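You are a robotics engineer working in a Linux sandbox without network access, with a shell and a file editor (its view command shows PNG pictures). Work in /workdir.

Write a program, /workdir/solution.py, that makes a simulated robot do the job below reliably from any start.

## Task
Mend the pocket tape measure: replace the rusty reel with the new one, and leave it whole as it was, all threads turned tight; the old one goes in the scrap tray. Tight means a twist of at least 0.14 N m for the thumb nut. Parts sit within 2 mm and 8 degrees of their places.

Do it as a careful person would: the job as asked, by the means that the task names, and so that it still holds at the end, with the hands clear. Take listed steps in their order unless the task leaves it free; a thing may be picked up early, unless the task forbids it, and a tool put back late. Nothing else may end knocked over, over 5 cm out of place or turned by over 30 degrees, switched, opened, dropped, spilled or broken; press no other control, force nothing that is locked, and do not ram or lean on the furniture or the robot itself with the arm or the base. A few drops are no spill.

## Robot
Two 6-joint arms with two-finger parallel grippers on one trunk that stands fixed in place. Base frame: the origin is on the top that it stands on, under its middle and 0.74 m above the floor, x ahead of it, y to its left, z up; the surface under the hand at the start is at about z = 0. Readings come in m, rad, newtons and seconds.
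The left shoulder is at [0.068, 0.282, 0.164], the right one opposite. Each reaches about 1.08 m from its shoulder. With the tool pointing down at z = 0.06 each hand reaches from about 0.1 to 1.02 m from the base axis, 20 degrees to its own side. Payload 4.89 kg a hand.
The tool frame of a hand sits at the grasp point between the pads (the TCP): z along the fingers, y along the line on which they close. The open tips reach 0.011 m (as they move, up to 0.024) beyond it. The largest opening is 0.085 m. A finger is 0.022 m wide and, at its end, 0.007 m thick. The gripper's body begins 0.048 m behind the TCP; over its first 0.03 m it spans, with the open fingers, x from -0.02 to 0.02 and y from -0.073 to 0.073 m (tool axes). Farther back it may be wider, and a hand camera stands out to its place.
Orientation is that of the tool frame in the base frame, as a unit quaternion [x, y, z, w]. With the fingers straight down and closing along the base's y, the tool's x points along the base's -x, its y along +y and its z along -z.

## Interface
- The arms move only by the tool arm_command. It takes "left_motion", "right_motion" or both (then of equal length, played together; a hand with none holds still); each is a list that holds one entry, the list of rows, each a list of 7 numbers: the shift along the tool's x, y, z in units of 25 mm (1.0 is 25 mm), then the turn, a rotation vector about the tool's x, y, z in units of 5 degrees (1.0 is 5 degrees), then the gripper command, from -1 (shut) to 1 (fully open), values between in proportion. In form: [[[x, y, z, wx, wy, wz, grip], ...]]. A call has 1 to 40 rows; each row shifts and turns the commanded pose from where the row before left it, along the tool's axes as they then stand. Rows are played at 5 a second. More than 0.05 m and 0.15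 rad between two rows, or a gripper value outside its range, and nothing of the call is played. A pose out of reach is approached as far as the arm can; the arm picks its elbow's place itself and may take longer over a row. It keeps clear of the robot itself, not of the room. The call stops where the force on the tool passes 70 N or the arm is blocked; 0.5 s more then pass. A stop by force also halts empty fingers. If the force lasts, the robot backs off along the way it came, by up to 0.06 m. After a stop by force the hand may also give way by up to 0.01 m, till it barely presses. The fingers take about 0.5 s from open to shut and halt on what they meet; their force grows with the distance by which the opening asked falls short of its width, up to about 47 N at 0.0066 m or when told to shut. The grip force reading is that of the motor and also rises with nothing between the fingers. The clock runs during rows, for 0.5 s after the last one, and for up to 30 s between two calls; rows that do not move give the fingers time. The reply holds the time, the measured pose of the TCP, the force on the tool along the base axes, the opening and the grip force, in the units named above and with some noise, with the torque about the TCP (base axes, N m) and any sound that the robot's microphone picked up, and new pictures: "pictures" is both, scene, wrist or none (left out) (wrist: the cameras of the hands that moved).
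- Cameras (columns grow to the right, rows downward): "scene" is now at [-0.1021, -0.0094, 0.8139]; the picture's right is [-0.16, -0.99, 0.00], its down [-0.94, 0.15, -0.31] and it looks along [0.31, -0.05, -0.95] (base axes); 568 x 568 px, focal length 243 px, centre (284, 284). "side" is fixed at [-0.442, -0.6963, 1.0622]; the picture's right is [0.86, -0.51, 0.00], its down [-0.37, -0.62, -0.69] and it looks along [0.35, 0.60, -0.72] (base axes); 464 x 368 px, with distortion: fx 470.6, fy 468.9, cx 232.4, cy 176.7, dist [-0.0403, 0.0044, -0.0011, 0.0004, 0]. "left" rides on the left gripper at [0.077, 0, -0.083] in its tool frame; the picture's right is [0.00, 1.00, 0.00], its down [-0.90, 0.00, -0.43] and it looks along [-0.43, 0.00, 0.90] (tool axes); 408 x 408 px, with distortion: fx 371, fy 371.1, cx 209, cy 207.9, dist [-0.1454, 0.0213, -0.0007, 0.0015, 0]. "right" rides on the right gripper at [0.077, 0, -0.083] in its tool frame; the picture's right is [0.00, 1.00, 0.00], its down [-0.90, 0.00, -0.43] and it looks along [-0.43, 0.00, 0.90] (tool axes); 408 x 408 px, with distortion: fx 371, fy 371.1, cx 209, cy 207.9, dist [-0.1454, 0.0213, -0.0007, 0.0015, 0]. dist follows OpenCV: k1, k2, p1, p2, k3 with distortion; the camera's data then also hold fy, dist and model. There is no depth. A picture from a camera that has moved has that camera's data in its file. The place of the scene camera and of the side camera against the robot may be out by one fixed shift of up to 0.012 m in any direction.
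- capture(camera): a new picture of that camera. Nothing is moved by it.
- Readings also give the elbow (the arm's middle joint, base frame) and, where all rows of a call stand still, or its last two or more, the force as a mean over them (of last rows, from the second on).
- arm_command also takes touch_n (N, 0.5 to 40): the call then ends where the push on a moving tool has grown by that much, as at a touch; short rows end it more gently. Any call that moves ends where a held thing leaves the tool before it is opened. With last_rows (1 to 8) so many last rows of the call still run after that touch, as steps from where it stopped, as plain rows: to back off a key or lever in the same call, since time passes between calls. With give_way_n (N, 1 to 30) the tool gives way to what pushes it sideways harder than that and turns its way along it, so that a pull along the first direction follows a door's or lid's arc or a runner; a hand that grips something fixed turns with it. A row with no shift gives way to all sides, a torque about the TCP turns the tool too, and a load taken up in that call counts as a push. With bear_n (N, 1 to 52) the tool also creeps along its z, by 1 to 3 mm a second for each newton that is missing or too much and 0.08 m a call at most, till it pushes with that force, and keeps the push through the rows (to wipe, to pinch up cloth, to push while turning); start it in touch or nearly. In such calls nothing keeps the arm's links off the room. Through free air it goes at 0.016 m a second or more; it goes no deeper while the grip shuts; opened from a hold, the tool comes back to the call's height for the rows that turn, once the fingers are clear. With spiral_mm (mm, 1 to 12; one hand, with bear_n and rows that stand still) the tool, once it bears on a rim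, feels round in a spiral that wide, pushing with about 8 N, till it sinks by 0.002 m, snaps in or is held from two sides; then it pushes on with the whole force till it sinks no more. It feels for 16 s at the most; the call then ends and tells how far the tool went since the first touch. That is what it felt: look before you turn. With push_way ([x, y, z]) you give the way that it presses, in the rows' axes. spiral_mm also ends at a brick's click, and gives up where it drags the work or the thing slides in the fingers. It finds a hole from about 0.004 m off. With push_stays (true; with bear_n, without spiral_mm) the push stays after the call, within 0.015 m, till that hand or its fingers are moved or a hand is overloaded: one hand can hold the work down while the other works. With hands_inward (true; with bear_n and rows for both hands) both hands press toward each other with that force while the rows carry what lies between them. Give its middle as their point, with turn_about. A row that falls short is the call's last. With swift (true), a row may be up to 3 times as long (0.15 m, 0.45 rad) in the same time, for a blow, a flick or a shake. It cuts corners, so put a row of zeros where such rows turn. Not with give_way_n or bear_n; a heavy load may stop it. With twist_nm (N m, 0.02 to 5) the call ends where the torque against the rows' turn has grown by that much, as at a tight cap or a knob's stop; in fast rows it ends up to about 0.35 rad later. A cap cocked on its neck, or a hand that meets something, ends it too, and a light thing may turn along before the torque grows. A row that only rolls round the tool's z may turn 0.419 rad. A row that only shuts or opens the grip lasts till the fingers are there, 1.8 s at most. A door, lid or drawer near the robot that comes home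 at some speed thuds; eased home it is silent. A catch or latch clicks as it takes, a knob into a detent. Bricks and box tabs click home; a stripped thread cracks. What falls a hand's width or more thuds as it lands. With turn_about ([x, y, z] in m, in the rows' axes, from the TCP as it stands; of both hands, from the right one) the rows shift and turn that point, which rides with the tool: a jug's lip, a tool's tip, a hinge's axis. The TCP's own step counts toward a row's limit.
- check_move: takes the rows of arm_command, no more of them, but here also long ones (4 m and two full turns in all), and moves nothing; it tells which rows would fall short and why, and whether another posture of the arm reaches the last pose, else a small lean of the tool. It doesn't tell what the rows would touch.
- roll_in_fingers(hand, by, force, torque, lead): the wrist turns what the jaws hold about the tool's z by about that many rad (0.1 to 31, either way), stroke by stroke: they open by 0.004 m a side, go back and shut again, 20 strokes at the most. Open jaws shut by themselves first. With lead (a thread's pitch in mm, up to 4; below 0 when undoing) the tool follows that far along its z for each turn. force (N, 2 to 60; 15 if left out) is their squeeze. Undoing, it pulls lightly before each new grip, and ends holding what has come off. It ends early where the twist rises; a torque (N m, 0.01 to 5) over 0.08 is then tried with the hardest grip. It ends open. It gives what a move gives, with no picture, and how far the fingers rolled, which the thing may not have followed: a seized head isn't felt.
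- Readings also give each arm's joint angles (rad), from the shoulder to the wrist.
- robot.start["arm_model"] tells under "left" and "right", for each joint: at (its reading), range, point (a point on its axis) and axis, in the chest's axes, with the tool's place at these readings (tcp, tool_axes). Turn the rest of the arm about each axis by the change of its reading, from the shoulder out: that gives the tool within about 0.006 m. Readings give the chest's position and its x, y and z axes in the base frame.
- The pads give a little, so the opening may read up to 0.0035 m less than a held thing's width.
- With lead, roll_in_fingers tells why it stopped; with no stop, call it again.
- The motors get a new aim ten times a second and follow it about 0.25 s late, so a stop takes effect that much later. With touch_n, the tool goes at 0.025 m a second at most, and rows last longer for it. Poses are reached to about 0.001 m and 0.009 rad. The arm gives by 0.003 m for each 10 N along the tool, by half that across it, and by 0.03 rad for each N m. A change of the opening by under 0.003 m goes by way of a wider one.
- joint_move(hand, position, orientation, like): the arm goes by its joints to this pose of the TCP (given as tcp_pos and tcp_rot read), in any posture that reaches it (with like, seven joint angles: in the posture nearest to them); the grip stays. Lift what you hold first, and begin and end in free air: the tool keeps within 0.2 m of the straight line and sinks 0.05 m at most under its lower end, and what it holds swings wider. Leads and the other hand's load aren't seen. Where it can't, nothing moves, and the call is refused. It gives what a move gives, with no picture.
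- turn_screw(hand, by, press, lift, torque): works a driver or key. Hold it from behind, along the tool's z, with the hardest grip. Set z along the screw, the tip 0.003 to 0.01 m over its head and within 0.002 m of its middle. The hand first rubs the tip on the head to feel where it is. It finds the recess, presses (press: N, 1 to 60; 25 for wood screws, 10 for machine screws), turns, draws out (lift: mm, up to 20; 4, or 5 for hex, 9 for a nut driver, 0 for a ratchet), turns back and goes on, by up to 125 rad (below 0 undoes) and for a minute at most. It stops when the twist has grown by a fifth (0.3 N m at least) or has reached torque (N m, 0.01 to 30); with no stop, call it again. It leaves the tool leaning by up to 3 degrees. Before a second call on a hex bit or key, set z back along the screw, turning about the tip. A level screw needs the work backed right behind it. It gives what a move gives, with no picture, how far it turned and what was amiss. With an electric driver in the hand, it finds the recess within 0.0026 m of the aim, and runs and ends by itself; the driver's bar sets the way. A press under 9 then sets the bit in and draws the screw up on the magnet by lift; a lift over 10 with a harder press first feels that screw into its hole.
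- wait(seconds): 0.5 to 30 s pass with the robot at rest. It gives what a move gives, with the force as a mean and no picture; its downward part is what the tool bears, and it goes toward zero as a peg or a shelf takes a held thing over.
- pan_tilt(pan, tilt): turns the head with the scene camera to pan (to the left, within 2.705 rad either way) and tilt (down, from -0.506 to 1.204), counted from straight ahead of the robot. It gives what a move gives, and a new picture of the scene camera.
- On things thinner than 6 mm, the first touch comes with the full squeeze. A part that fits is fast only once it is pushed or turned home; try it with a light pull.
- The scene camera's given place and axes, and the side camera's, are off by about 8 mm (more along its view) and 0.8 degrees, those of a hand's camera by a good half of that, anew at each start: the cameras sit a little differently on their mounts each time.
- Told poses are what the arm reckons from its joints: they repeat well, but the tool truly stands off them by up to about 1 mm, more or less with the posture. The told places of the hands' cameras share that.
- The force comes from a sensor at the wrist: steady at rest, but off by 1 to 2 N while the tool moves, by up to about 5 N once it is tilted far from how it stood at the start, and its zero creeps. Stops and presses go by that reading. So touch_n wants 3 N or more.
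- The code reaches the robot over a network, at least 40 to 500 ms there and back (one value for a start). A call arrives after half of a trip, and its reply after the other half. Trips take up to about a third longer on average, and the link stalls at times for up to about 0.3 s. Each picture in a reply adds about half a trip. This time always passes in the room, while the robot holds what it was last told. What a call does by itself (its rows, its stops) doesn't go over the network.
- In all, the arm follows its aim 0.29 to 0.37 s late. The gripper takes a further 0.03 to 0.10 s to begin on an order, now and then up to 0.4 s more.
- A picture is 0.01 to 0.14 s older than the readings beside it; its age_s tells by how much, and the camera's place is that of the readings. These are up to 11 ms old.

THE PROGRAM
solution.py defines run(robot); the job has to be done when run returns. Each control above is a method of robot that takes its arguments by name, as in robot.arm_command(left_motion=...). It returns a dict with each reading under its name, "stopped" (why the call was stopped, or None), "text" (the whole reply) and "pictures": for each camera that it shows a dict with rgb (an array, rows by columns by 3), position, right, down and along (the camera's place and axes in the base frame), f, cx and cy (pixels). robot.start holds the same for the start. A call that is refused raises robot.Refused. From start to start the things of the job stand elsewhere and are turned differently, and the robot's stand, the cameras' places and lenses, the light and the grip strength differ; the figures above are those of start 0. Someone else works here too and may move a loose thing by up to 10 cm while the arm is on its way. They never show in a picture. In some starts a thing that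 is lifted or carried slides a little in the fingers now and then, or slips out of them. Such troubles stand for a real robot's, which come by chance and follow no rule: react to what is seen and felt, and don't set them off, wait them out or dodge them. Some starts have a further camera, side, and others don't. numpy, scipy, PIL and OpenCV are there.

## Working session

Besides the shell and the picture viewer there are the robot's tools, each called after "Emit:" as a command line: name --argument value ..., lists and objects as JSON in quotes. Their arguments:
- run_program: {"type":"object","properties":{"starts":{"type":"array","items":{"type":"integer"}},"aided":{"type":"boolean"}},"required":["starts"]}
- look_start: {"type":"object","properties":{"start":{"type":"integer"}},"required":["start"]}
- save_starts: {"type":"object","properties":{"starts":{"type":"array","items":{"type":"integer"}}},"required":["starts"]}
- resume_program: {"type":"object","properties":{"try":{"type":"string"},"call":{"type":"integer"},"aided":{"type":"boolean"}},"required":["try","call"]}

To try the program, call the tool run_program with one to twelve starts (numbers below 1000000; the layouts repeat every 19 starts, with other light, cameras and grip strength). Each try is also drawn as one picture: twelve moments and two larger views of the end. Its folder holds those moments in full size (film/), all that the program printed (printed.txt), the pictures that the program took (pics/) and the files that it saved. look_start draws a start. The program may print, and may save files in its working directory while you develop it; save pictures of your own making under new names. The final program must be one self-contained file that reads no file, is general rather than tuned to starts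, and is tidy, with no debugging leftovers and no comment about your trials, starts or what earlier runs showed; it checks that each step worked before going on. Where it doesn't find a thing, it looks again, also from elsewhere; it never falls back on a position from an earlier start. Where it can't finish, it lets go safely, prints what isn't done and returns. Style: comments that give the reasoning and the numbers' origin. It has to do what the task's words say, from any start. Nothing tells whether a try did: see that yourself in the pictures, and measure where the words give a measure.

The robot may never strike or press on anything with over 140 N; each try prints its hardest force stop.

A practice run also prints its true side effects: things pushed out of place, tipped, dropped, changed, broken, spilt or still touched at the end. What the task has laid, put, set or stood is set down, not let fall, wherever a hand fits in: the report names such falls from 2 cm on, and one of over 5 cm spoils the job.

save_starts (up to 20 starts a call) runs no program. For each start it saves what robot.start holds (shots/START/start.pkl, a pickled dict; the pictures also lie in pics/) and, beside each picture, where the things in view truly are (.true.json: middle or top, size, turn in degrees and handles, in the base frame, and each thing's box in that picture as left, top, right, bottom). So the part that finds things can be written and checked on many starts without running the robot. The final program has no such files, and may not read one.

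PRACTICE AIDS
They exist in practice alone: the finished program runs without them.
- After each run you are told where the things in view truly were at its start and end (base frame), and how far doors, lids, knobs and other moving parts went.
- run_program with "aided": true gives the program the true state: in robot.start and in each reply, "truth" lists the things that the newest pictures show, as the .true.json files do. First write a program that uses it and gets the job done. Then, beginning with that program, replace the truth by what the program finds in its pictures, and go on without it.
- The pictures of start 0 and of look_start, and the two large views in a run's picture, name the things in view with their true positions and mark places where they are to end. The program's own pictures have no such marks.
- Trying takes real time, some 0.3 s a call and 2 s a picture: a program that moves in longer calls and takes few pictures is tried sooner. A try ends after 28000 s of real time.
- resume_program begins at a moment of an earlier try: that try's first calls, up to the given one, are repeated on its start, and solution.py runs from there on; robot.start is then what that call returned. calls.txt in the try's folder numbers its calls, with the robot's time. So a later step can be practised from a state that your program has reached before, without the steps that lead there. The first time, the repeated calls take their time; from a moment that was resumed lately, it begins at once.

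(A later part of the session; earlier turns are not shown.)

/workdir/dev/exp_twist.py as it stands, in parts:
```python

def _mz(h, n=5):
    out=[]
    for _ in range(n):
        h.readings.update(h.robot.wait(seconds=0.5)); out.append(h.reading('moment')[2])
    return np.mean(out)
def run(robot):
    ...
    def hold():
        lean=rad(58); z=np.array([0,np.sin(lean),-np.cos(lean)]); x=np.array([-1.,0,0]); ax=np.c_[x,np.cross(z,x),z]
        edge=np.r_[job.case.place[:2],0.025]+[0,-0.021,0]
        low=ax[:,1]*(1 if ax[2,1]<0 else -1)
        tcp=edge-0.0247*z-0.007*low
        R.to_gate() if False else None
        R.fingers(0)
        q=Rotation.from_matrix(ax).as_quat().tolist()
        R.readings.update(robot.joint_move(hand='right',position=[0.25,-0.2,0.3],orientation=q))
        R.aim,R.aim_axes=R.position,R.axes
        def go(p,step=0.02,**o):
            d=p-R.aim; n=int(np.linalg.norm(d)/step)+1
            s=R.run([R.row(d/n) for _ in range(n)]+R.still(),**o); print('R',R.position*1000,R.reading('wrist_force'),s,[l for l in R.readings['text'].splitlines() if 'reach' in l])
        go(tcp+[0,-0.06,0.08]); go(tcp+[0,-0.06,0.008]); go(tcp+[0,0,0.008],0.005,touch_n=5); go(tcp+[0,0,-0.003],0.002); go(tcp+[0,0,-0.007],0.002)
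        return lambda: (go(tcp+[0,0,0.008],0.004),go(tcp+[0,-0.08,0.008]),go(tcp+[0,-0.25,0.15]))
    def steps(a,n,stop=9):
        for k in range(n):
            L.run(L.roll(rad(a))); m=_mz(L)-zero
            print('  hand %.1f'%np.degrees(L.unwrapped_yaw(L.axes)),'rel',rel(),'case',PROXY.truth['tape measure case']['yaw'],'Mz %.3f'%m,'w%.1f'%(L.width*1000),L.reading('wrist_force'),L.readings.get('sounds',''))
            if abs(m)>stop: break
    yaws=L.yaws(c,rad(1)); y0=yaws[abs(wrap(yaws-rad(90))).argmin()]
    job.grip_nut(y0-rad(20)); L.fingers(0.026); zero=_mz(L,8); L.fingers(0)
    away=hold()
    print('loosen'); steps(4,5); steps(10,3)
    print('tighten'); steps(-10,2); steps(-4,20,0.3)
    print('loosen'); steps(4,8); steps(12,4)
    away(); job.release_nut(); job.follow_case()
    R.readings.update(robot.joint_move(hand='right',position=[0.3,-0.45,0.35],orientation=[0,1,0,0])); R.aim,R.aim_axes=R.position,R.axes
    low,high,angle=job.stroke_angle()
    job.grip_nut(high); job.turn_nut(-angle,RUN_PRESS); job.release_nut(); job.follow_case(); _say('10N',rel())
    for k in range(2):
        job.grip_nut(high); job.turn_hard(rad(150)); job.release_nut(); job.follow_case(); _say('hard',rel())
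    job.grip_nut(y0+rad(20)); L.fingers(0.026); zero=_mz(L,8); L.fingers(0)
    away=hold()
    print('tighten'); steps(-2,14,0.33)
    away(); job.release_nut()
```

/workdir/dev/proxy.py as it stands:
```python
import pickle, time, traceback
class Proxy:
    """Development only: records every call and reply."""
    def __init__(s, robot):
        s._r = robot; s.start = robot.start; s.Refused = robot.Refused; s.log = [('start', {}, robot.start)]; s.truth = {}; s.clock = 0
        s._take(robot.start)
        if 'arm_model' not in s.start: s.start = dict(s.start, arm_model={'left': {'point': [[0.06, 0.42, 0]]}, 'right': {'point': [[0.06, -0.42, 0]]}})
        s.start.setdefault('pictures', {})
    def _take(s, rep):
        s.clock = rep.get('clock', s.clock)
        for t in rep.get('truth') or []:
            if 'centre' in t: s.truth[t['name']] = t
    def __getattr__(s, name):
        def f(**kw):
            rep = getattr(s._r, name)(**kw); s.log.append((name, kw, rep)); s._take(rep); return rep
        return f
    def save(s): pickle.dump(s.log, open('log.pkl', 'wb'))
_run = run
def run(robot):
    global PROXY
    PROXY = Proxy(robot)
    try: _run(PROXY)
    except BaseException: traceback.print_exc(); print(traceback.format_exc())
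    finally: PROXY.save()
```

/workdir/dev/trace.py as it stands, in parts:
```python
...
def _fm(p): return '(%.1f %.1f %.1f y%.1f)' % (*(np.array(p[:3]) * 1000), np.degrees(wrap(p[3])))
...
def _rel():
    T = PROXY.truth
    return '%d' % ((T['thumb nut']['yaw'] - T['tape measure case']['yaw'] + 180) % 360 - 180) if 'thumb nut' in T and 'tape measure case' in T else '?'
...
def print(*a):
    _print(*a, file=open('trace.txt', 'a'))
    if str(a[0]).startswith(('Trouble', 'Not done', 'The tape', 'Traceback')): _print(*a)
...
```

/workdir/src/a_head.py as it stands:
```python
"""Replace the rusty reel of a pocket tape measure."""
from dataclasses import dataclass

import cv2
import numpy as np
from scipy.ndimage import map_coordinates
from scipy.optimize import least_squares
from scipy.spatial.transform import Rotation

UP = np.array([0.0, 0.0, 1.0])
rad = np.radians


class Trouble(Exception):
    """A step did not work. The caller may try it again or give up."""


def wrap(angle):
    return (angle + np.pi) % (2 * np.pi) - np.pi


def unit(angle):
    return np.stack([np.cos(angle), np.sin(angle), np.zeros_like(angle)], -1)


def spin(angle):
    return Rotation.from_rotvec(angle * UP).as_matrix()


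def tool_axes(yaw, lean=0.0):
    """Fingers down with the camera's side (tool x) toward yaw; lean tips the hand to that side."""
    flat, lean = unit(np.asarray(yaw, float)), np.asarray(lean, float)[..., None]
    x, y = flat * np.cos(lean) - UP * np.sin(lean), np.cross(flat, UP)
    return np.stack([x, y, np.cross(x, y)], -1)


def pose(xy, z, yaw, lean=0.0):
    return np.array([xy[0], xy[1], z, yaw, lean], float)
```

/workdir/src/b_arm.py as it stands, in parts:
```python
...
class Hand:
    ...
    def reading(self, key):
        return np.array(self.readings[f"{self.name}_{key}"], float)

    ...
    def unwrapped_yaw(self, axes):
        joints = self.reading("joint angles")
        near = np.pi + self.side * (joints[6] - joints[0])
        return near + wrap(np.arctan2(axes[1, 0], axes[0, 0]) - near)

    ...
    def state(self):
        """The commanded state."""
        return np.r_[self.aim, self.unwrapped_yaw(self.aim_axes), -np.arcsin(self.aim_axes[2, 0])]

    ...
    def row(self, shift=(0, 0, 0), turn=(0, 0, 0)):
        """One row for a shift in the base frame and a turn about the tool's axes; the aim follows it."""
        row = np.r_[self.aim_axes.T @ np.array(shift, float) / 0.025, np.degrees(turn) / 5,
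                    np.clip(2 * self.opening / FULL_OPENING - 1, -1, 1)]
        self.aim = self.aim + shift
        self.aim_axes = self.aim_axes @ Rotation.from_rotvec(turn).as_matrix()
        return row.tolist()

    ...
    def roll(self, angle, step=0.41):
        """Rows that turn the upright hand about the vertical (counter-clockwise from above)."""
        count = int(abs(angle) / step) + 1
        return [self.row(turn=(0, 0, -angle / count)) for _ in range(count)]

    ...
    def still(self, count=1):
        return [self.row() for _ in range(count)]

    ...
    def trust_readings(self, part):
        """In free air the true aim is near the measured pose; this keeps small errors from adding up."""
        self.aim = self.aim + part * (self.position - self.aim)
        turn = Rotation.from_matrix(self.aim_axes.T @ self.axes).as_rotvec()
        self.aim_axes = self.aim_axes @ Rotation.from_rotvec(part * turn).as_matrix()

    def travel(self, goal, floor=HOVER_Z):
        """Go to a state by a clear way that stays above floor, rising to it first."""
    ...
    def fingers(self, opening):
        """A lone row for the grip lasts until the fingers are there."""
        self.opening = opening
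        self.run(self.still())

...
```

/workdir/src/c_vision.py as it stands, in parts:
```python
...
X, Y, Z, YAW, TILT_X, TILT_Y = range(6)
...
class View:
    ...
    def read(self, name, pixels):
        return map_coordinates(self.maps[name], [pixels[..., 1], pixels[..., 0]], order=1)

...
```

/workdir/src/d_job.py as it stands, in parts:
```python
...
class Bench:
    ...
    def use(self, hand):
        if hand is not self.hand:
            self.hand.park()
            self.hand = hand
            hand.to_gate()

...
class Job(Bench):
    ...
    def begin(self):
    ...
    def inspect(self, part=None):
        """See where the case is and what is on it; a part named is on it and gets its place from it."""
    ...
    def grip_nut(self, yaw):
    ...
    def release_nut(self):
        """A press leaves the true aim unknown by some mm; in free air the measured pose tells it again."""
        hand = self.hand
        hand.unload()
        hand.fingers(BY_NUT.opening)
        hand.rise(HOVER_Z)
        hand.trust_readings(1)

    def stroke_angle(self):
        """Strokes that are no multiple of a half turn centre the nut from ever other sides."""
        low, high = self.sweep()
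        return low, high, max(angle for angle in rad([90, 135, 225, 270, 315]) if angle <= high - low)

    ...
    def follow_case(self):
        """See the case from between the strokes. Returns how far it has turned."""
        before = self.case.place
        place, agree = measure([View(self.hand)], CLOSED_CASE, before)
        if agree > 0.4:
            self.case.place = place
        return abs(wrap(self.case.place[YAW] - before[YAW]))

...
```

View /workdir/runs/019_start8/film.png

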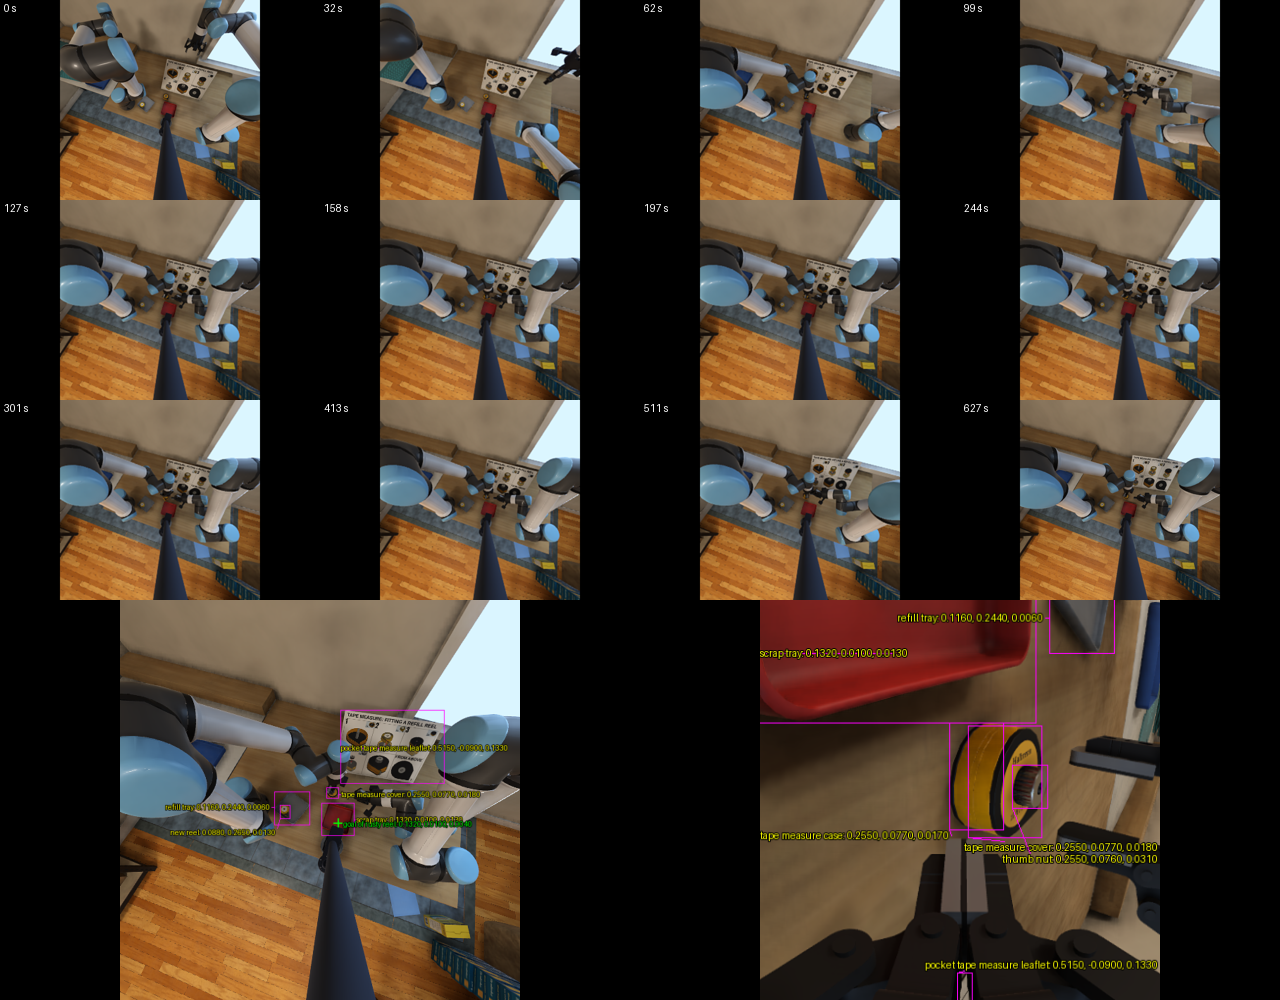

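```bash
cd /workdir; python3 - <<'E'
s=open('dev/exp_twist.py').read()
s=s.replace("def _mz(h, n=5)","def _mz(h, n=3)")
s=s.replace("""'reach' in l])
""","""'reach' in l])
            if 'reach' in R.readings['text']: R.trust_readings(1)
""")
a=s.index("        go(tcp+[0,-0.06,0.08])"); b=s.index("    def steps")
s=s[:a]+"""        go(np.array([tcp[0],-0.035,0.2])); go(np.array([tcp[0],-0.022,0.11])); go(np.array([tcp[0],-0.012,tcp[2]+0.008])); go(tcp+[0,0,0.008],0.005,touch_n=5); go(tcp+[0,0,-0.003],0.002); go(tcp+[0,0,-0.008],0.002)
        return lambda: (go(tcp+[0,0,0.008],0.004),go(np.array([tcp[0],-0.012,tcp[2]+0.008])),go(np.array([tcp[0],-0.022,0.11])),go(np.array([tcp[0],-0.035,0.2])),go(np.array([0.25,-0.2,0.3])))
"""+s[b:]
s=s.replace("""    away=hold()
    print('loosen'); steps(4,5); steps(10,3)""","""    away=hold()
    if R.push<8: return
    print('loosen'); steps(3,6); steps(10,3)""")
s=s.replace("""    R.readings.update(robot.joint_move(hand='right',position=[0.3,-0.45,0.35],orientation=[0,1,0,0])); R.aim,R.aim_axes=R.position,R.axes
    low,high,angle=job.stroke_angle()
""","""    R.readings.update(robot.joint_move(hand='right',position=[0.25,-0.25,0.4],orientation=[0,1,0,0])); R.aim,R.aim_axes=R.position,R.axes
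    R.travel(pose((0.35,-0.55),0.45,R.state[3]),0.4)
    low,high,angle=job.stroke_angle()
""")
open('dev/exp_twist.py','w').write(s)
E
cat src/a_head.py src/b_arm.py src/c_vision.py src/d_job.py dev/trace.py dev/exp_twist.py dev/proxy.py > solution.py
```

```text
(no output)
```

Emit:
run_program --starts '[8]' --aided true

```text
start 8: the program ran to its end; ended at 490 s after 403 calls; force stops 0; side effects: none; picture: runs/020_start8/film.png
truly, at the start (base frame, m): tape measure case middle [0.251, 0.077, 0.017], turned -92.0 degrees; new reel middle [0.088, 0.265, 0.013], turned -102.0 degrees; tape measure cover middle [0.251, 0.077, 0.018], turned -92.0 degrees; thumb nut middle [0.251, 0.078, 0.031], turned -92.0 degrees; scrap tray top [0.132, 0.01, 0.004], turned 92.0 degrees; pocket tape measure leaflet middle [0.426, -0.053, 0.133], turned -89.0 degrees; blue tray middle [0.213, 0.833, 0.015], turned -90.0 degrees
truly, at the end (base frame, m): tape measure case middle [0.256, 0.075, 0.017], turned 94.0 degrees; new reel middle [0.088, 0.265, 0.013], turned -102.0 degrees; tape measure cover middle [0.256, 0.075, 0.018], turned 94.0 degrees; thumb nut middle [0.256, 0.074, 0.031], turned 60.0 degrees; rusty reel middle [0.259, 0.082, 0.012], turned 94.0 degrees; scrap tray top [0.132, 0.01, 0.004], turned 92.0 degrees; scrap tray middle [0.132, 0.01, 0.013], turned 92.0 degrees; pocket tape measure leaflet middle [0.449, -0.058, 0.133], turned -90.0 degrees; refill tray middle [0.116, 0.244, 0.006], turned -108.0 degrees
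```

```bash
cd /workdir; cut -c1-220 runs/020_start8/trace.txt
```

```text
[19 #11] leaflet (428.5 -52.0 0.0 y-90.0) err(2.5 1.0 0.0 y-1.0) [' err(-0.7 -1.4 -', ' err(3.4 -2.3 0.', ' err(-0.1 1.5 0.']
[19 #11] use left
[66 #29] calib left 0.096 [  2.8  -1.3  -4.   -2.1 -10.1  -9.5] 0.98
[68 #31] see tape measure CLOSED_CASE (251.2 77.2 0.0 y-91.8) 0.96  err(0.2 -1.1 0.0 y0.2)
R [252.1 -35.9 200.9] [0.4 0.  0.6] None []
R [252.1 -23.9 123.7] [0.7 0.3 0.5] None ["right hand out of reach, approached as far as the arm can: row 5 (row 5: the arm would meet the robot's body; short by 0.012 m and 0.0 rad)"]
R [252.1 -24.  123.8] [0.8 0.3 0.6] None ["right hand out of reach, approached as far as the arm can: row 1 (row 1: the arm would meet the robot's body; short by 0.018 m and 0.0 rad)"]
R [250.   39.2  50.8] [1.1 0.1 0.7] None []
R [250.1  39.2  43.2] [ 1.2  0.2 11.9] None []
R [250.1  38.9  42.9] [ 1.3  1.4 25.8] None []
loosen
  hand 72.3 rel 3 case -89.0 Mz -0.008 w18.3 [-0.9 -1.3  0.3] 
  hand 75.5 rel 6 case -89.0 Mz 0.002 w18.3 [-1.1 -0.6  0.8] 
  hand 78.6 rel 8 case -88.0 Mz -0.028 w18.3 [-1.1  0.4 -0.3] 
  hand 81.4 rel 11 case -88.0 Mz -0.008 w18.3 [-0.5 -0.4  0. ] 
  hand 84.4 rel 14 case -88.0 Mz -0.038 w18.3 [-0.2  0.1  0.6] 
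  hand 87.6 rel 17 case -88.0 Mz -0.021 w18.3 [-0.4  0.   0.9] 
  hand 97.3 rel 27 case -88.0 Mz -0.018 w18.3 [-0.6 -0.3  0.9] 
  hand 107.5 rel 37 case -88.0 Mz -0.018 w18.3 [-0.2 -0.2  0.4] 
  hand 117.3 rel 47 case -88.0 Mz -0.031 w18.3 [-0.9 -0.3 -0.1] 
tighten
  hand 107.2 rel 37 case -88.0 Mz -0.008 w18.3 [-0.7 -0.2  2.6] 
  hand 97.4 rel 27 case -88.0 Mz -0.015 w18.3 [-0.9  0.3  0. ] 
  hand 93.5 rel 23 case -88.0 Mz -0.001 w18.3 [-0.2 -0.3  0.3] 
  hand 89.5 rel 20 case -88.0 Mz 0.015 w18.3 [-0.2 -0.3  0.8] 
  hand 85.7 rel 16 case -88.0 Mz 0.022 w18.3 [-0.1 -0.1  0.8] 
  hand 81.6 rel 13 case -89.0 Mz 0.022 w18.3 [-0.6  0.1  0.2] 
  hand 77.4 rel 9 case -89.0 Mz 0.005 w18.3 [-0.2 -0.5  0.4] 
  hand 73.4 rel 5 case -89.0 Mz 0.022 w18.3 [ 0.2 -0.1  0.3] 
  hand 69.6 rel 1 case -89.0 Mz 0.005 w18.3 [-0.1 -0.9  0. ] 
  hand 65.5 rel -3 case -89.0 Mz 0.022 w18.3 [-0.3 -1.  -0.2] 
  hand 61.5 rel -6 case -90.0 Mz 0.119 w18.3 [ 0.6 -0.5  0.3] 
  hand 57.6 rel -10 case -90.0 Mz 0.135 w18.3 [ 1.2 -0.3 -0.1] 
  hand 53.7 rel -12 case -91.0 Mz 0.169 w18.3 [2.7 0.8 0.4] 
  hand 49.8 rel -15 case -92.0 Mz 0.175 w18.3 [3.9 1.3 0. ] 
  hand 45.6 rel -19 case -92.0 Mz 0.175 w18.3 [ 3.8  1.6 -0.3] 
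  hand 41.8 rel -22 case -93.0 Mz 0.205 w18.3 [5.6 0.6 0.3] 
  hand 37.8 rel -23 case -95.0 Mz 0.255 w18.3 [6.3 2.1 0.2] 
  hand 34.1 rel -27 case -95.0 Mz 0.249 w18.3 [7.  1.9 0.1] 
  hand 30.0 rel -29 case -97.0 Mz 0.245 w18.3 [ 7.7  1.8 -0.2] 
  hand 26.2 rel -32 case -98.0 Mz 0.305 w18.9 [9.3 1.6 0.9] 
loosen
  hand 29.5 rel -32 case -96.0 Mz 0.069 w18.3 [6.4 2.6 2.3] 
  hand 33.6 rel -30 case -94.0 Mz 0.065 w18.3 [4.3 2.9 2.2] 
  hand 37.3 rel -28 case -92.0 Mz 0.065 w18.3 [3.6 2.9 2.4] 
  hand 41.5 rel -26 case -90.0 Mz 0.002 w18.3 [1.5 6.  3.7] 
  hand 45.5 rel -23 case -89.0 Mz 0.012 w18.3 [1.4 4.8 1. ] 
  hand 49.5 rel -19 case -89.0 Mz -0.018 w18.3 [1.6 5.  3.8] 
  hand 53.5 rel -15 case -89.0 Mz -0.021 w18.3 [-1.1  7.2  4.2] 
  hand 57.4 rel -12 case -88.0 Mz -0.005 w18.3 [1.2 5.7 3.5] 
  hand 69.4 rel 0 case -88.0 Mz -0.031 w18.3 [-1.3  6.7  4.2] 
  hand 81.4 rel 11 case -88.0 Mz -0.011 w18.3 [0.5 6.4 1.8] 
  hand 93.3 rel 23 case -88.0 Mz -0.008 w18.3 [-0.9  5.7  2. ] 
  hand 105.2 rel 35 case -88.0 Mz -0.005 w18.3 [0.9 5.1 3.2] 
R [250.6  39.   50.5] [ 0.8 -0.3  0.2] None []
R [249.9 -11.2  51. ] [0.9 0.5 0.3] None []
R [250.1 -15.7  72.1] [ 0.7 -0.4  0.3] None ["right hand out of reach, approached as far as the arm can: row 2 (row 2: the arm would meet the robot's body; short by 0.017 m and 0.0 rad)"]
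R [250.2 -15.6  72.1] [ 0.9 -0.2  0.6] None ["right hand out of reach, approached as far as the arm can: row 1 (row 1: the arm would meet the robot's body; short by 0.018 m and 0.0 rad)"]
R [250.1 -15.6  72.1] [ 1.  -0.3  0.5] None ["right hand out of reach, approached as far as the arm can: row 1 (row 1: the arm would meet the robot's body; short by 0.02 m and 0.0 rad)"]
   strokes -315:0
[329 #277] 10N 0
   strokes HARD 0.36@57N:-21
[354 #291] hard -21
   strokes HARD 0.40@55N:-25
[378 #305] hard -25
R [257.1 -35.5 200.8] [ 0.5 -0.2  0.8] None []
R [256.6 -22.5 110.9] [0.9 0.1 0.8] None []
R [257.3 -21.3 105.1] [ 0.6 -0.2  0.1] None ["right hand out of reach, approached as far as the arm can: row 1 (row 1: the arm would meet the robot's body; short by 0.013 m and 0.0 rad)"]
R [256.8  34.5  53.2] [ 1.  -0.2  0.6] None []
R [256.7  34.5  42.3] [ 0.6 -0.8  4.9] None []
R [256.5  34.   41.3] [ 0.6 -2.1 16.4] None []
tighten
  hand 107.5 rel -25 case 99.0 Mz 0.056 w19.5 [-0.1  0.6  0.3] 
  hand 105.5 rel -25 case 99.0 Mz 0.022 w19.2 [-0.6  0.4  0.2] 
  hand 103.5 rel -25 case 99.0 Mz 0.026 w19.2 [-0.4  0.4 -0.1] 
  hand 101.4 rel -24 case 99.0 Mz -0.031 w18.9 [-0.4  0.5 -0.2] 
  hand 99.7 rel -24 case 99.0 Mz 0.033 w18.9 [ 0.8 -0.6 -0.2] 
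  hand 97.5 rel -24 case 98.0 Mz 0.056 w18.3 [ 0.3 -0.1  0.1] 
  hand 95.7 rel -24 case 97.0 Mz 0.089 w18.3 [ 0.8 -0.1 -0.2] 
  hand 93.8 rel -25 case 97.0 Mz 0.056 w18.3 [ 2.2  0.8 -0.1] 
  hand 91.6 rel -27 case 96.0 Mz 0.063 w18.3 [1.4 0.  0. ] 
  hand 89.8 rel -28 case 96.0 Mz 0.079 w18.3 [2.4 0.1 0. ] 
  hand 87.9 rel -30 case 96.0 Mz 0.079 w18.3 [3.  1.1 0. ] 
  hand 85.7 rel -31 case 95.0 Mz 0.092 w18.3 [3.7 1.4 0.2] 
  hand 83.8 rel -33 case 95.0 Mz 0.066 w18.3 [3.2 1.4 0.2] 
  hand 81.6 rel -34 case 94.0 Mz 0.066 w18.3 [3.  1.  0.5] 
R [257.   34.9  52.2] [0.4 0.1 0.1] None []
R [256.4 -11.4  52.6] [0.7 0.3 0.3] None []
R [256.5 -20.2  98.1] [ 0.4  0.1 -0.5] None ["right hand out of reach, approached as far as the arm can: row 3 (row 3: the arm would meet the robot's body; short by 0.012 m and 0.0 rad)"]
R [256.5 -34.2 199.6] [0.2 0.1 0.1] None []
R [ 249.8 -200.   299.7] [0.6 0.1 0. ] None []
```

```bash
cd /workdir; cat > dev/exp_twist.py <<'E'

def _mzs(h, n=2):
    out=[h.reading('moment')[2]]
    for _ in range(n):
        h.readings.update(h.robot.wait(seconds=0.5)); out.append(h.reading('moment')[2])
    return np.array(out)
def run(robot):
    job=Job(robot); L,R=job.hands
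    job.begin(); job.use(L); job.inspect()
    c=job.case.place.copy()
    def rel():
        robot.capture(camera='left'); return _rel()
    yaws=L.yaws(c,rad(1)); y0=yaws[abs(wrap(yaws-rad(90))).argmin()]
    job.grip_nut(y0); L.run(L.roll(wrap(rad(-47)-c[YAW]),0.1)); job.release_nut(); job.follow_case()
    print('case',_fm(job.case.place),rel())
    def go(p,step=0.02,**o):
        d=p-R.aim; n=int(np.linalg.norm(d)/step)+1
        s=R.run([R.row(d/n) for _ in range(n)]+R.still(),**o); print('R',R.position*1000,R.reading('wrist_force'),s,'short' if 'reach' in R.readings['text'] else '')
        if 'reach' in R.readings['text']: R.trust_readings(1)
    lean=rad(58); z=np.array([0,np.sin(lean),-np.cos(lean)]); x=np.array([-1.,0,0]); ax=np.c_[x,np.cross(z,x),z]
    edge=np.r_[job.case.place[:2],0.025]+[0,-0.033,0]
    tcp=edge-0.0247*z-0.007*ax[:,1]*(1 if ax[2,1]<0 else -1)
    job.grip_nut(y0+rad(25)); L.fingers(0.025); zero=_mzs(L,8).mean(); L.fingers(0)
    R.fingers(0)
    R.readings.update(robot.joint_move(hand='right',position=[0.25,-0.2,0.3],orientation=Rotation.from_matrix(ax).as_quat().tolist()))
    R.aim,R.aim_axes=R.position,R.axes
    go(np.array([tcp[0],-0.035,0.2])); go(np.array([tcp[0],-0.022,0.125])); go(tcp+[0,0,0.008]); go(tcp+[0,0,-0.003],0.002); go(tcp+[0,0,-0.012],0.002)
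    if R.push<8: return
    def steps(a,n,stop=9):
        for k in range(n):
            L.run(L.roll(rad(a))); m=_mzs(L)-zero
            print('  hand %.1f'%np.degrees(L.unwrapped_yaw(L.axes)),'rel',rel(),'case',PROXY.truth['tape measure case']['yaw'],'Mz',m*1000,'w%.1f'%(L.width*1000),L.reading('wrist_force'),'R',R.reading('wrist_force'),[l for l in L.readings['text'].splitlines() if 'sound' in l or 'heard' in l])
            if abs(m.mean())>stop: return True
    print('loosen'); steps(2,3); steps(8,1)
    print('tighten'); steps(-8,1)
    for k in range(4):
        if steps(-6,9,0.3): break
        L.fingers(0.025); L.run(L.roll(rad(60))); L.fingers(0); print('regrip',rel())
    print('loosen'); steps(5,10)
    L.fingers(0.025); go(tcp+[0,0,0.008],0.004)
E
cat src/a_head.py src/b_arm.py src/c_vision.py src/d_job.py dev/trace.py dev/exp_twist.py dev/proxy.py > solution.py
```

```text
(no output)
```

Emit:
run_program --starts '[8]' --aided true

```text
start 8: the program ran to its end; ended at 233 s after 192 calls; force stops 0; side effects: none; picture: runs/021_start8/film.png
truly, at the start (base frame, m): tape measure case middle [0.251, 0.077, 0.017], turned -92.0 degrees; new reel middle [0.088, 0.265, 0.013], turned -102.0 degrees; tape measure cover middle [0.251, 0.077, 0.018], turned -92.0 degrees; thumb nut middle [0.251, 0.078, 0.031], turned -92.0 degrees; scrap tray top [0.132, 0.01, 0.004], turned 92.0 degrees; pocket tape measure leaflet middle [0.426, -0.053, 0.133], turned -89.0 degrees; blue tray middle [0.213, 0.833, 0.015], turned -90.0 degrees
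truly, at the end (base frame, m): tape measure case middle [0.25, 0.077, 0.017], turned -41.0 degrees; new reel middle [0.088, 0.265, 0.013], turned -102.0 degrees; tape measure cover middle [0.25, 0.077, 0.018], turned -41.0 degrees; thumb nut middle [0.249, 0.078, 0.031], turned -108.0 degrees; rusty reel middle [0.252, 0.071, 0.012], turned -41.0 degrees; scrap tray top [0.132, 0.01, 0.004], turned 92.0 degrees; scrap tray middle [0.132, 0.01, 0.013], turned 92.0 degrees; pocket tape measure leaflet middle [0.426, -0.053, 0.133], turned -89.0 degrees; refill tray middle [0.116, 0.244, 0.006], turned -108.0 degrees
```

```bash
cd /workdir; cut -c1-220 $(ls -d runs/* | tail -1)/trace.txt
```

```text
[19 #11] leaflet (426.0 -52.9 0.0 y-88.5) err(0.0 0.1 0.0 y0.5) [' err(-0.7 -1.4 -', ' err(3.0 -2.6 0.', ' err(-0.2 1.0 0.']
[19 #11] use left
[68 #28] calib left 0.096 [  2.4  -1.2  -4.   -0.5  -8.5 -18.8] 0.99
[70 #30] see tape measure CLOSED_CASE (251.5 77.1 0.0 y-91.3) 0.96  err(0.4 -1.2 0.0 y0.7)
case (252.0 76.9 0.0 y132.7) 0
R [252.1 -34.7 201.1] [0.5 0.1 0.4] None 
R [252.1 -21.3 125.7] [1.1 0.7 0.7] None 
R [251.8  27.4  52.5] [0.7 0.3 0.2] None 
R [252.2  27.6  43.6] [0.8 0.5 6.6] None 
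R [251.6  27.1  42.5] [ 2.6 -0.9 32.2] None 
loosen
  hand 116.4 rel 2 case -45.0 Mz [-67.8 -37.8 -37.8] w18.9 [-0.8  0.8  0.4] R [ 2.6 -0.4 32.2] []
  hand 118.5 rel 5 case -45.0 Mz [-77.8 -37.8 -17.8] w18.9 [-1.   0.6  1.5] R [ 1.7 -1.7 32.4] []
  hand 120.5 rel 7 case -45.0 Mz [-57.8 -37.8 -37.8] w18.3 [-0.8 -0.5  0.1] R [ 2.3 -0.3 32. ] []
  hand 128.6 rel 15 case -45.0 Mz [-47.8 -17.8 -37.8] w18.3 [-0.6 -0.7  0. ] R [ 1.9 -0.2 31.8] []
tighten
  hand 120.7 rel 7 case -45.0 Mz [ 32.2 -17.8 -17.8] w18.3 [ 0.  -0.6  0.6] R [ 1.4 -0.2 31.6] []
  hand 114.3 rel 1 case -45.0 Mz [72.2 22.2  2.2] w18.3 [ 0.1 -0.6  0.4] R [-0.3  0.  32.7] []
  hand 108.6 rel -5 case -45.0 Mz [ 22.2 -17.8 -17.8] w18.3 [-0.5 -0.4  0. ] R [ 0.5  0.  32.3] []
  hand 102.8 rel -11 case -45.0 Mz [72.2 22.2 12.2] w18.3 [ 0.2 -0.3  0.2] R [ 0.4 -0.2 32.4] []
  hand 96.6 rel -16 case -46.0 Mz [82.2 12.2  2.2] w18.3 [ 0.  -0.1  0.3] R [ 0.5  0.1 32.3] []
  hand 90.6 rel -22 case -46.0 Mz [102.2  32.2  22.2] w18.3 [-0.2 -0.7  0.2] R [ 0.3 -0.3 32.6] []
  hand 84.7 rel -26 case -46.0 Mz [122.2  32.2  32.2] w18.3 [1.8 0.5 0.5] R [-1.3 -1.2 32.2] []
  hand 78.8 rel -31 case -47.0 Mz [102.2  42.2  32.2] w18.3 [0.5 0.3 0.5] R [-0.8 -0.3 31.6] []
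  hand 72.5 rel -37 case -47.0 Mz [202.2  52.2  42.2] w18.3 [ 0.8 -0.3  0.2] R [-0.8 -0.8 32.1] []
  hand 66.6 rel -43 case -47.0 Mz [182.2  72.2  62.2] w18.3 [3.2 0.5 0.5] R [-1.7 -1.3 32.1] []
regrip -43
  hand 120.4 rel -42 case -47.0 Mz [42.2 42.2 42.2] w19.2 [1.7 2.2 0.6] R [-0.9 -2.4 32.1] []
  hand 114.8 rel -43 case -47.0 Mz [62.2 22.2 22.2] w18.9 [0.2 0.8 0.6] R [-0.4 -1.7 32.3] []
  hand 108.6 rel -47 case -47.0 Mz [172.2  52.2  42.2] w18.3 [0.5 0.  0.4] R [-0.7 -1.3 32.3] []
  hand 102.6 rel -52 case -47.0 Mz [262.2  72.2  52.2] w18.3 [1.7 1.1 0.8] R [-1.7 -2.1 32.2] []
  hand 96.5 rel -57 case -48.0 Mz [222.2  92.2  82.2] w18.3 [3. 2. 2.] R [-2.  -3.1 32. ] []
  hand 91.0 rel -62 case -48.0 Mz [192.2 102.2  72.2] w18.3 [3.6 1.5 0.4] R [-2.9 -2.6 31.5] []
  hand 85.1 rel -68 case -48.0 Mz [292.2 192.2 182.2] w18.3 [3.8 1.5 0.2] R [-2.9 -2.6 31.7] []
  hand 79.1 rel -67 case -51.0 Mz [452.2 332.2 302.2] w18.9 [6.2 1.3 0.3] R [-5.3 -2.2 32.3] []
loosen
  hand 83.5 rel -68 case -49.0 Mz [ -7.8 102.2 142.2] w18.9 [4.  1.2 0.1] R [-3.6 -2.4 32.3] []
  hand 88.3 rel -67 case -47.0 Mz [-157.8  -47.8   -7.8] w18.3 [ 0.9  0.4 -0.3] R [-1.6 -1.6 31.7] []
  hand 93.3 rel -67 case -44.0 Mz [-387.8 -247.8 -187.8] w18.9 [-2.7 -0.2  0.4] R [ 2.3 -1.  32.4] []
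  hand 98.1 rel -67 case -42.0 Mz [-417.8 -297.8 -257.8] w18.9 [-5.6  1.8  1.6] R [ 5.2 -2.3 32.2] []
  hand 103.2 rel -67 case -40.0 Mz [-417.8 -327.8 -287.8] w19.2 [-5.8 -0.8  0.6] R [ 6.1 -1.  32.2] []
  hand 107.7 rel -67 case -40.0 Mz [-377.8 -317.8 -287.8] w19.5 [-6.8  0.2  1.4] R [ 6.9 -0.4 32.2] []
  hand 112.8 rel -67 case -39.0 Mz [-357.8 -317.8 -307.8] w20.1 [-6.7  1.2  1. ] R [ 7.  -1.1 32.4] []
  hand 117.9 rel -67 case -39.0 Mz [-267.8 -257.8 -257.8] w20.1 [-5.8 -1.9  1.2] R [ 6.4  0.1 32.3] []
  hand 122.9 rel -68 case -39.0 Mz [-207.8 -197.8 -187.8] w20.1 [-5.9 -1.3  0. ] R [ 6.9  0.3 32.6] []
  hand 128.4 rel -68 case -40.0 Mz [-107.8  -97.8  -97.8] w19.5 [-4.9 -0.2  0.5] R [ 5.6 -0.1 32.7] []
R [252.3  27.7  52.4] [0.8 0.1 0. ] None 
```

```bash
cd /workdir; python3 - <<'E'
import pickle,numpy as np,re,collections
log=pickle.load(open('runs/021_start8/log.pkl','rb'))
seen=collections.Counter()
for i,(n,kw,rep) in enumerate(log):
    for l in rep.get('text','').splitlines():
        k=re.sub(r'[-\d.\[\], ]+',' ',l)[:70]
        if not seen[k]: print(i,l[:200])
        seen[k]+=1
print(list(log[140][2].keys()))
for t in log[-3][2]['truth']: print(t)
print(log[0][2]['arm_model']['left'])
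E
grep -l roll_in_fingers runs/*/calls.txt
```

```text
0 clock: 0.0
0 left_tcp_pos: [0.4538, 0.5711, 0.251]
0 left_tcp_rot: [0.0, 1.0, 0.0, 0.001]
0 left_wrist_force: [0.0, 0.0, 0.0]
0 left_moment: [0.0, 0.0, 0.0]
0 left_width: 0.0853
0 left_grasp_force: 0.1
0 left_joint angles: [-0.691, -0.195, 0.0, 1.993, 1.798, 1.569, -0.691]
0 left_elbow: [0.0009, 0.3622, 0.5812]
0 right_tcp_pos: [0.5606, -0.0251, 0.3119]
0 right_tcp_rot: [0.0, 1.0, 0.0, 0.0]
0 right_wrist_force: [0.0, 0.0, 0.0]
0 right_moment: [0.0, 0.0, 0.0]
0 right_width: 0.0853
0 right_grasp_force: 0.0
0 right_joint angles: [0.456, 0.314, 0.0, 1.292, 1.607, 1.571, 0.456]
0 right_elbow: [0.1752, -0.3562, 0.568]
0 chest position: [0.0, -0.0, 0.1641]
0 chest axes: [[1.0, 0.0, 0.0], [0.0, 1.0, 0.0], [0.0, 0.0, 1.0]]
0 head pan, tilt: [0.33, 1.182]
1 left joints allow a turn about the tool's z of: [2.269, -3.665]
2 right joints allow a turn about the tool's z of: [2.618, -3.491]
5 taken
13 right hand out of reach, approached as far as the arm can: row 20 (row 20: joint 6 at its end (1 is at the shoulder); short by 0.006 m and 0.105 rad)
33 left_mean force: [-0.2, -0.23, 1.18]
33 right_mean force: [0.07, 0.12, 0.51]
['stopped', 'text', 'clock', 'left_tcp_pos', 'left_tcp_rot', 'left_wrist_force', 'left_mean force', 'left_moment', 'left_width', 'left_grasp_force', 'left_joint angles', 'left_elbow', 'right_tcp_pos', 'right_tcp_rot', 'right_wrist_force', 'right_mean force', 'right_moment', 'right_width', 'right_grasp_force', 'right_joint angles', 'right_elbow', 'chest position', 'chest axes', 'head pan, tilt', 'truth', 'pictures']
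{'name': 'tape measure case', 'centre': [0.251, 0.077, 0.017], 'size': [0.06, 0.058, 0.034], 'yaw': -40.0, 'tilt': 1, 'foot_top_z': [0.0, 0.035]}
{'name': 'new reel', 'centre': [0.088, 0.265, 0.013], 'size': [0.061, 0.052, 0.018], 'yaw': -102.0, 'tilt': 0, 'foot_top_z': [0.004, 0.022]}
{'name': 'tape measure cover', 'centre': [0.251, 0.077, 0.018], 'size': [0.06, 0.058, 0.014], 'yaw': -40.0, 'tilt': 1, 'foot_top_z': [0.01, 0.027]}
{'name': 'thumb nut', 'centre': [0.25, 0.077, 0.031], 'size': [0.02, 0.02, 0.011], 'yaw': -108.0, 'tilt': 1, 'foot_top_z': [0.025, 0.037]}
{'name': 'rusty reel', 'centre': [0.254, 0.071, 0.012], 'size': [0.061, 0.052, 0.018], 'yaw': -40.0, 'tilt': 1, 'foot_top_z': [0.002, 0.022]}
{'name': 'scrap tray', 'top': [0.132, 0.01, 0.004], 'size': [0.12, 0.12], 'yaw': 92.0}
{'name': 'scrap tray', 'centre': [0.132, 0.01, 0.013], 'size': [0.13, 0.13, 0.026], 'yaw': 92.0, 'tilt': 0, 'foot_top_z': [0.0, 0.026]}
{'name': 'pocket tape measure leaflet', 'centre': [0.426, -0.053, 0.133], 'size': [0.42, 0.193, 0.265], 'yaw': -89.0, 'tilt': 0, 'foot_top_z': [0.0, 0.265]}
{'name': 'refill tray', 'centre': [0.116, 0.244, 0.006], 'size': [0.13, 0.13, 0.012], 'yaw': -108.0, 'tilt': 0, 'foot_top_z': [0.0, 0.012]}
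{'at': [-0.69045, -0.19548, 0.0, 1.99247, 1.79839, 1.56957, -0.69098], 'range': [[-2.96706, 2.96706], [-1.65806, 1.95477], [0.0, 0.0], [0.03491, 2.86234], [-1.15192, 4.76475], [-2.96706, 2.96706], [-3.05433, 3.05433]], 'point': [[0.06, 0.42, 0.0], [0.1479, 0.3136, 0.0], [0.1479, 0.3136, 0.0], [0.0008, 0.362, 0.4169], [0.2953, 0.6053, 0.3291], [0.3762, 0.5074, 0.3291], [0.4535, 0.5711, 0.2292]], 'axis': [[0.0, 0.0, -1.0], [-0.6369, 0.771, 0.0], [0.0, 0.0, 0.0], [-0.6369, 0.771, 0.0], [0.6369, -0.771, 0.0], [0.771, 0.6369, 0.0016], [-0.002, 0.0, 1.0]], 'slides': [False, False, False, False, False, False, False], 'tcp': [0.4538, 0.5711, 0.0872], 'tool_axes': [[-1.0, 0.0005, -0.002], [0.0005, 1.0, 0.0], [0.002, 0.0, -1.0]]}
runs/003_start4/calls.txt
runs/004_start4/calls.txt
```

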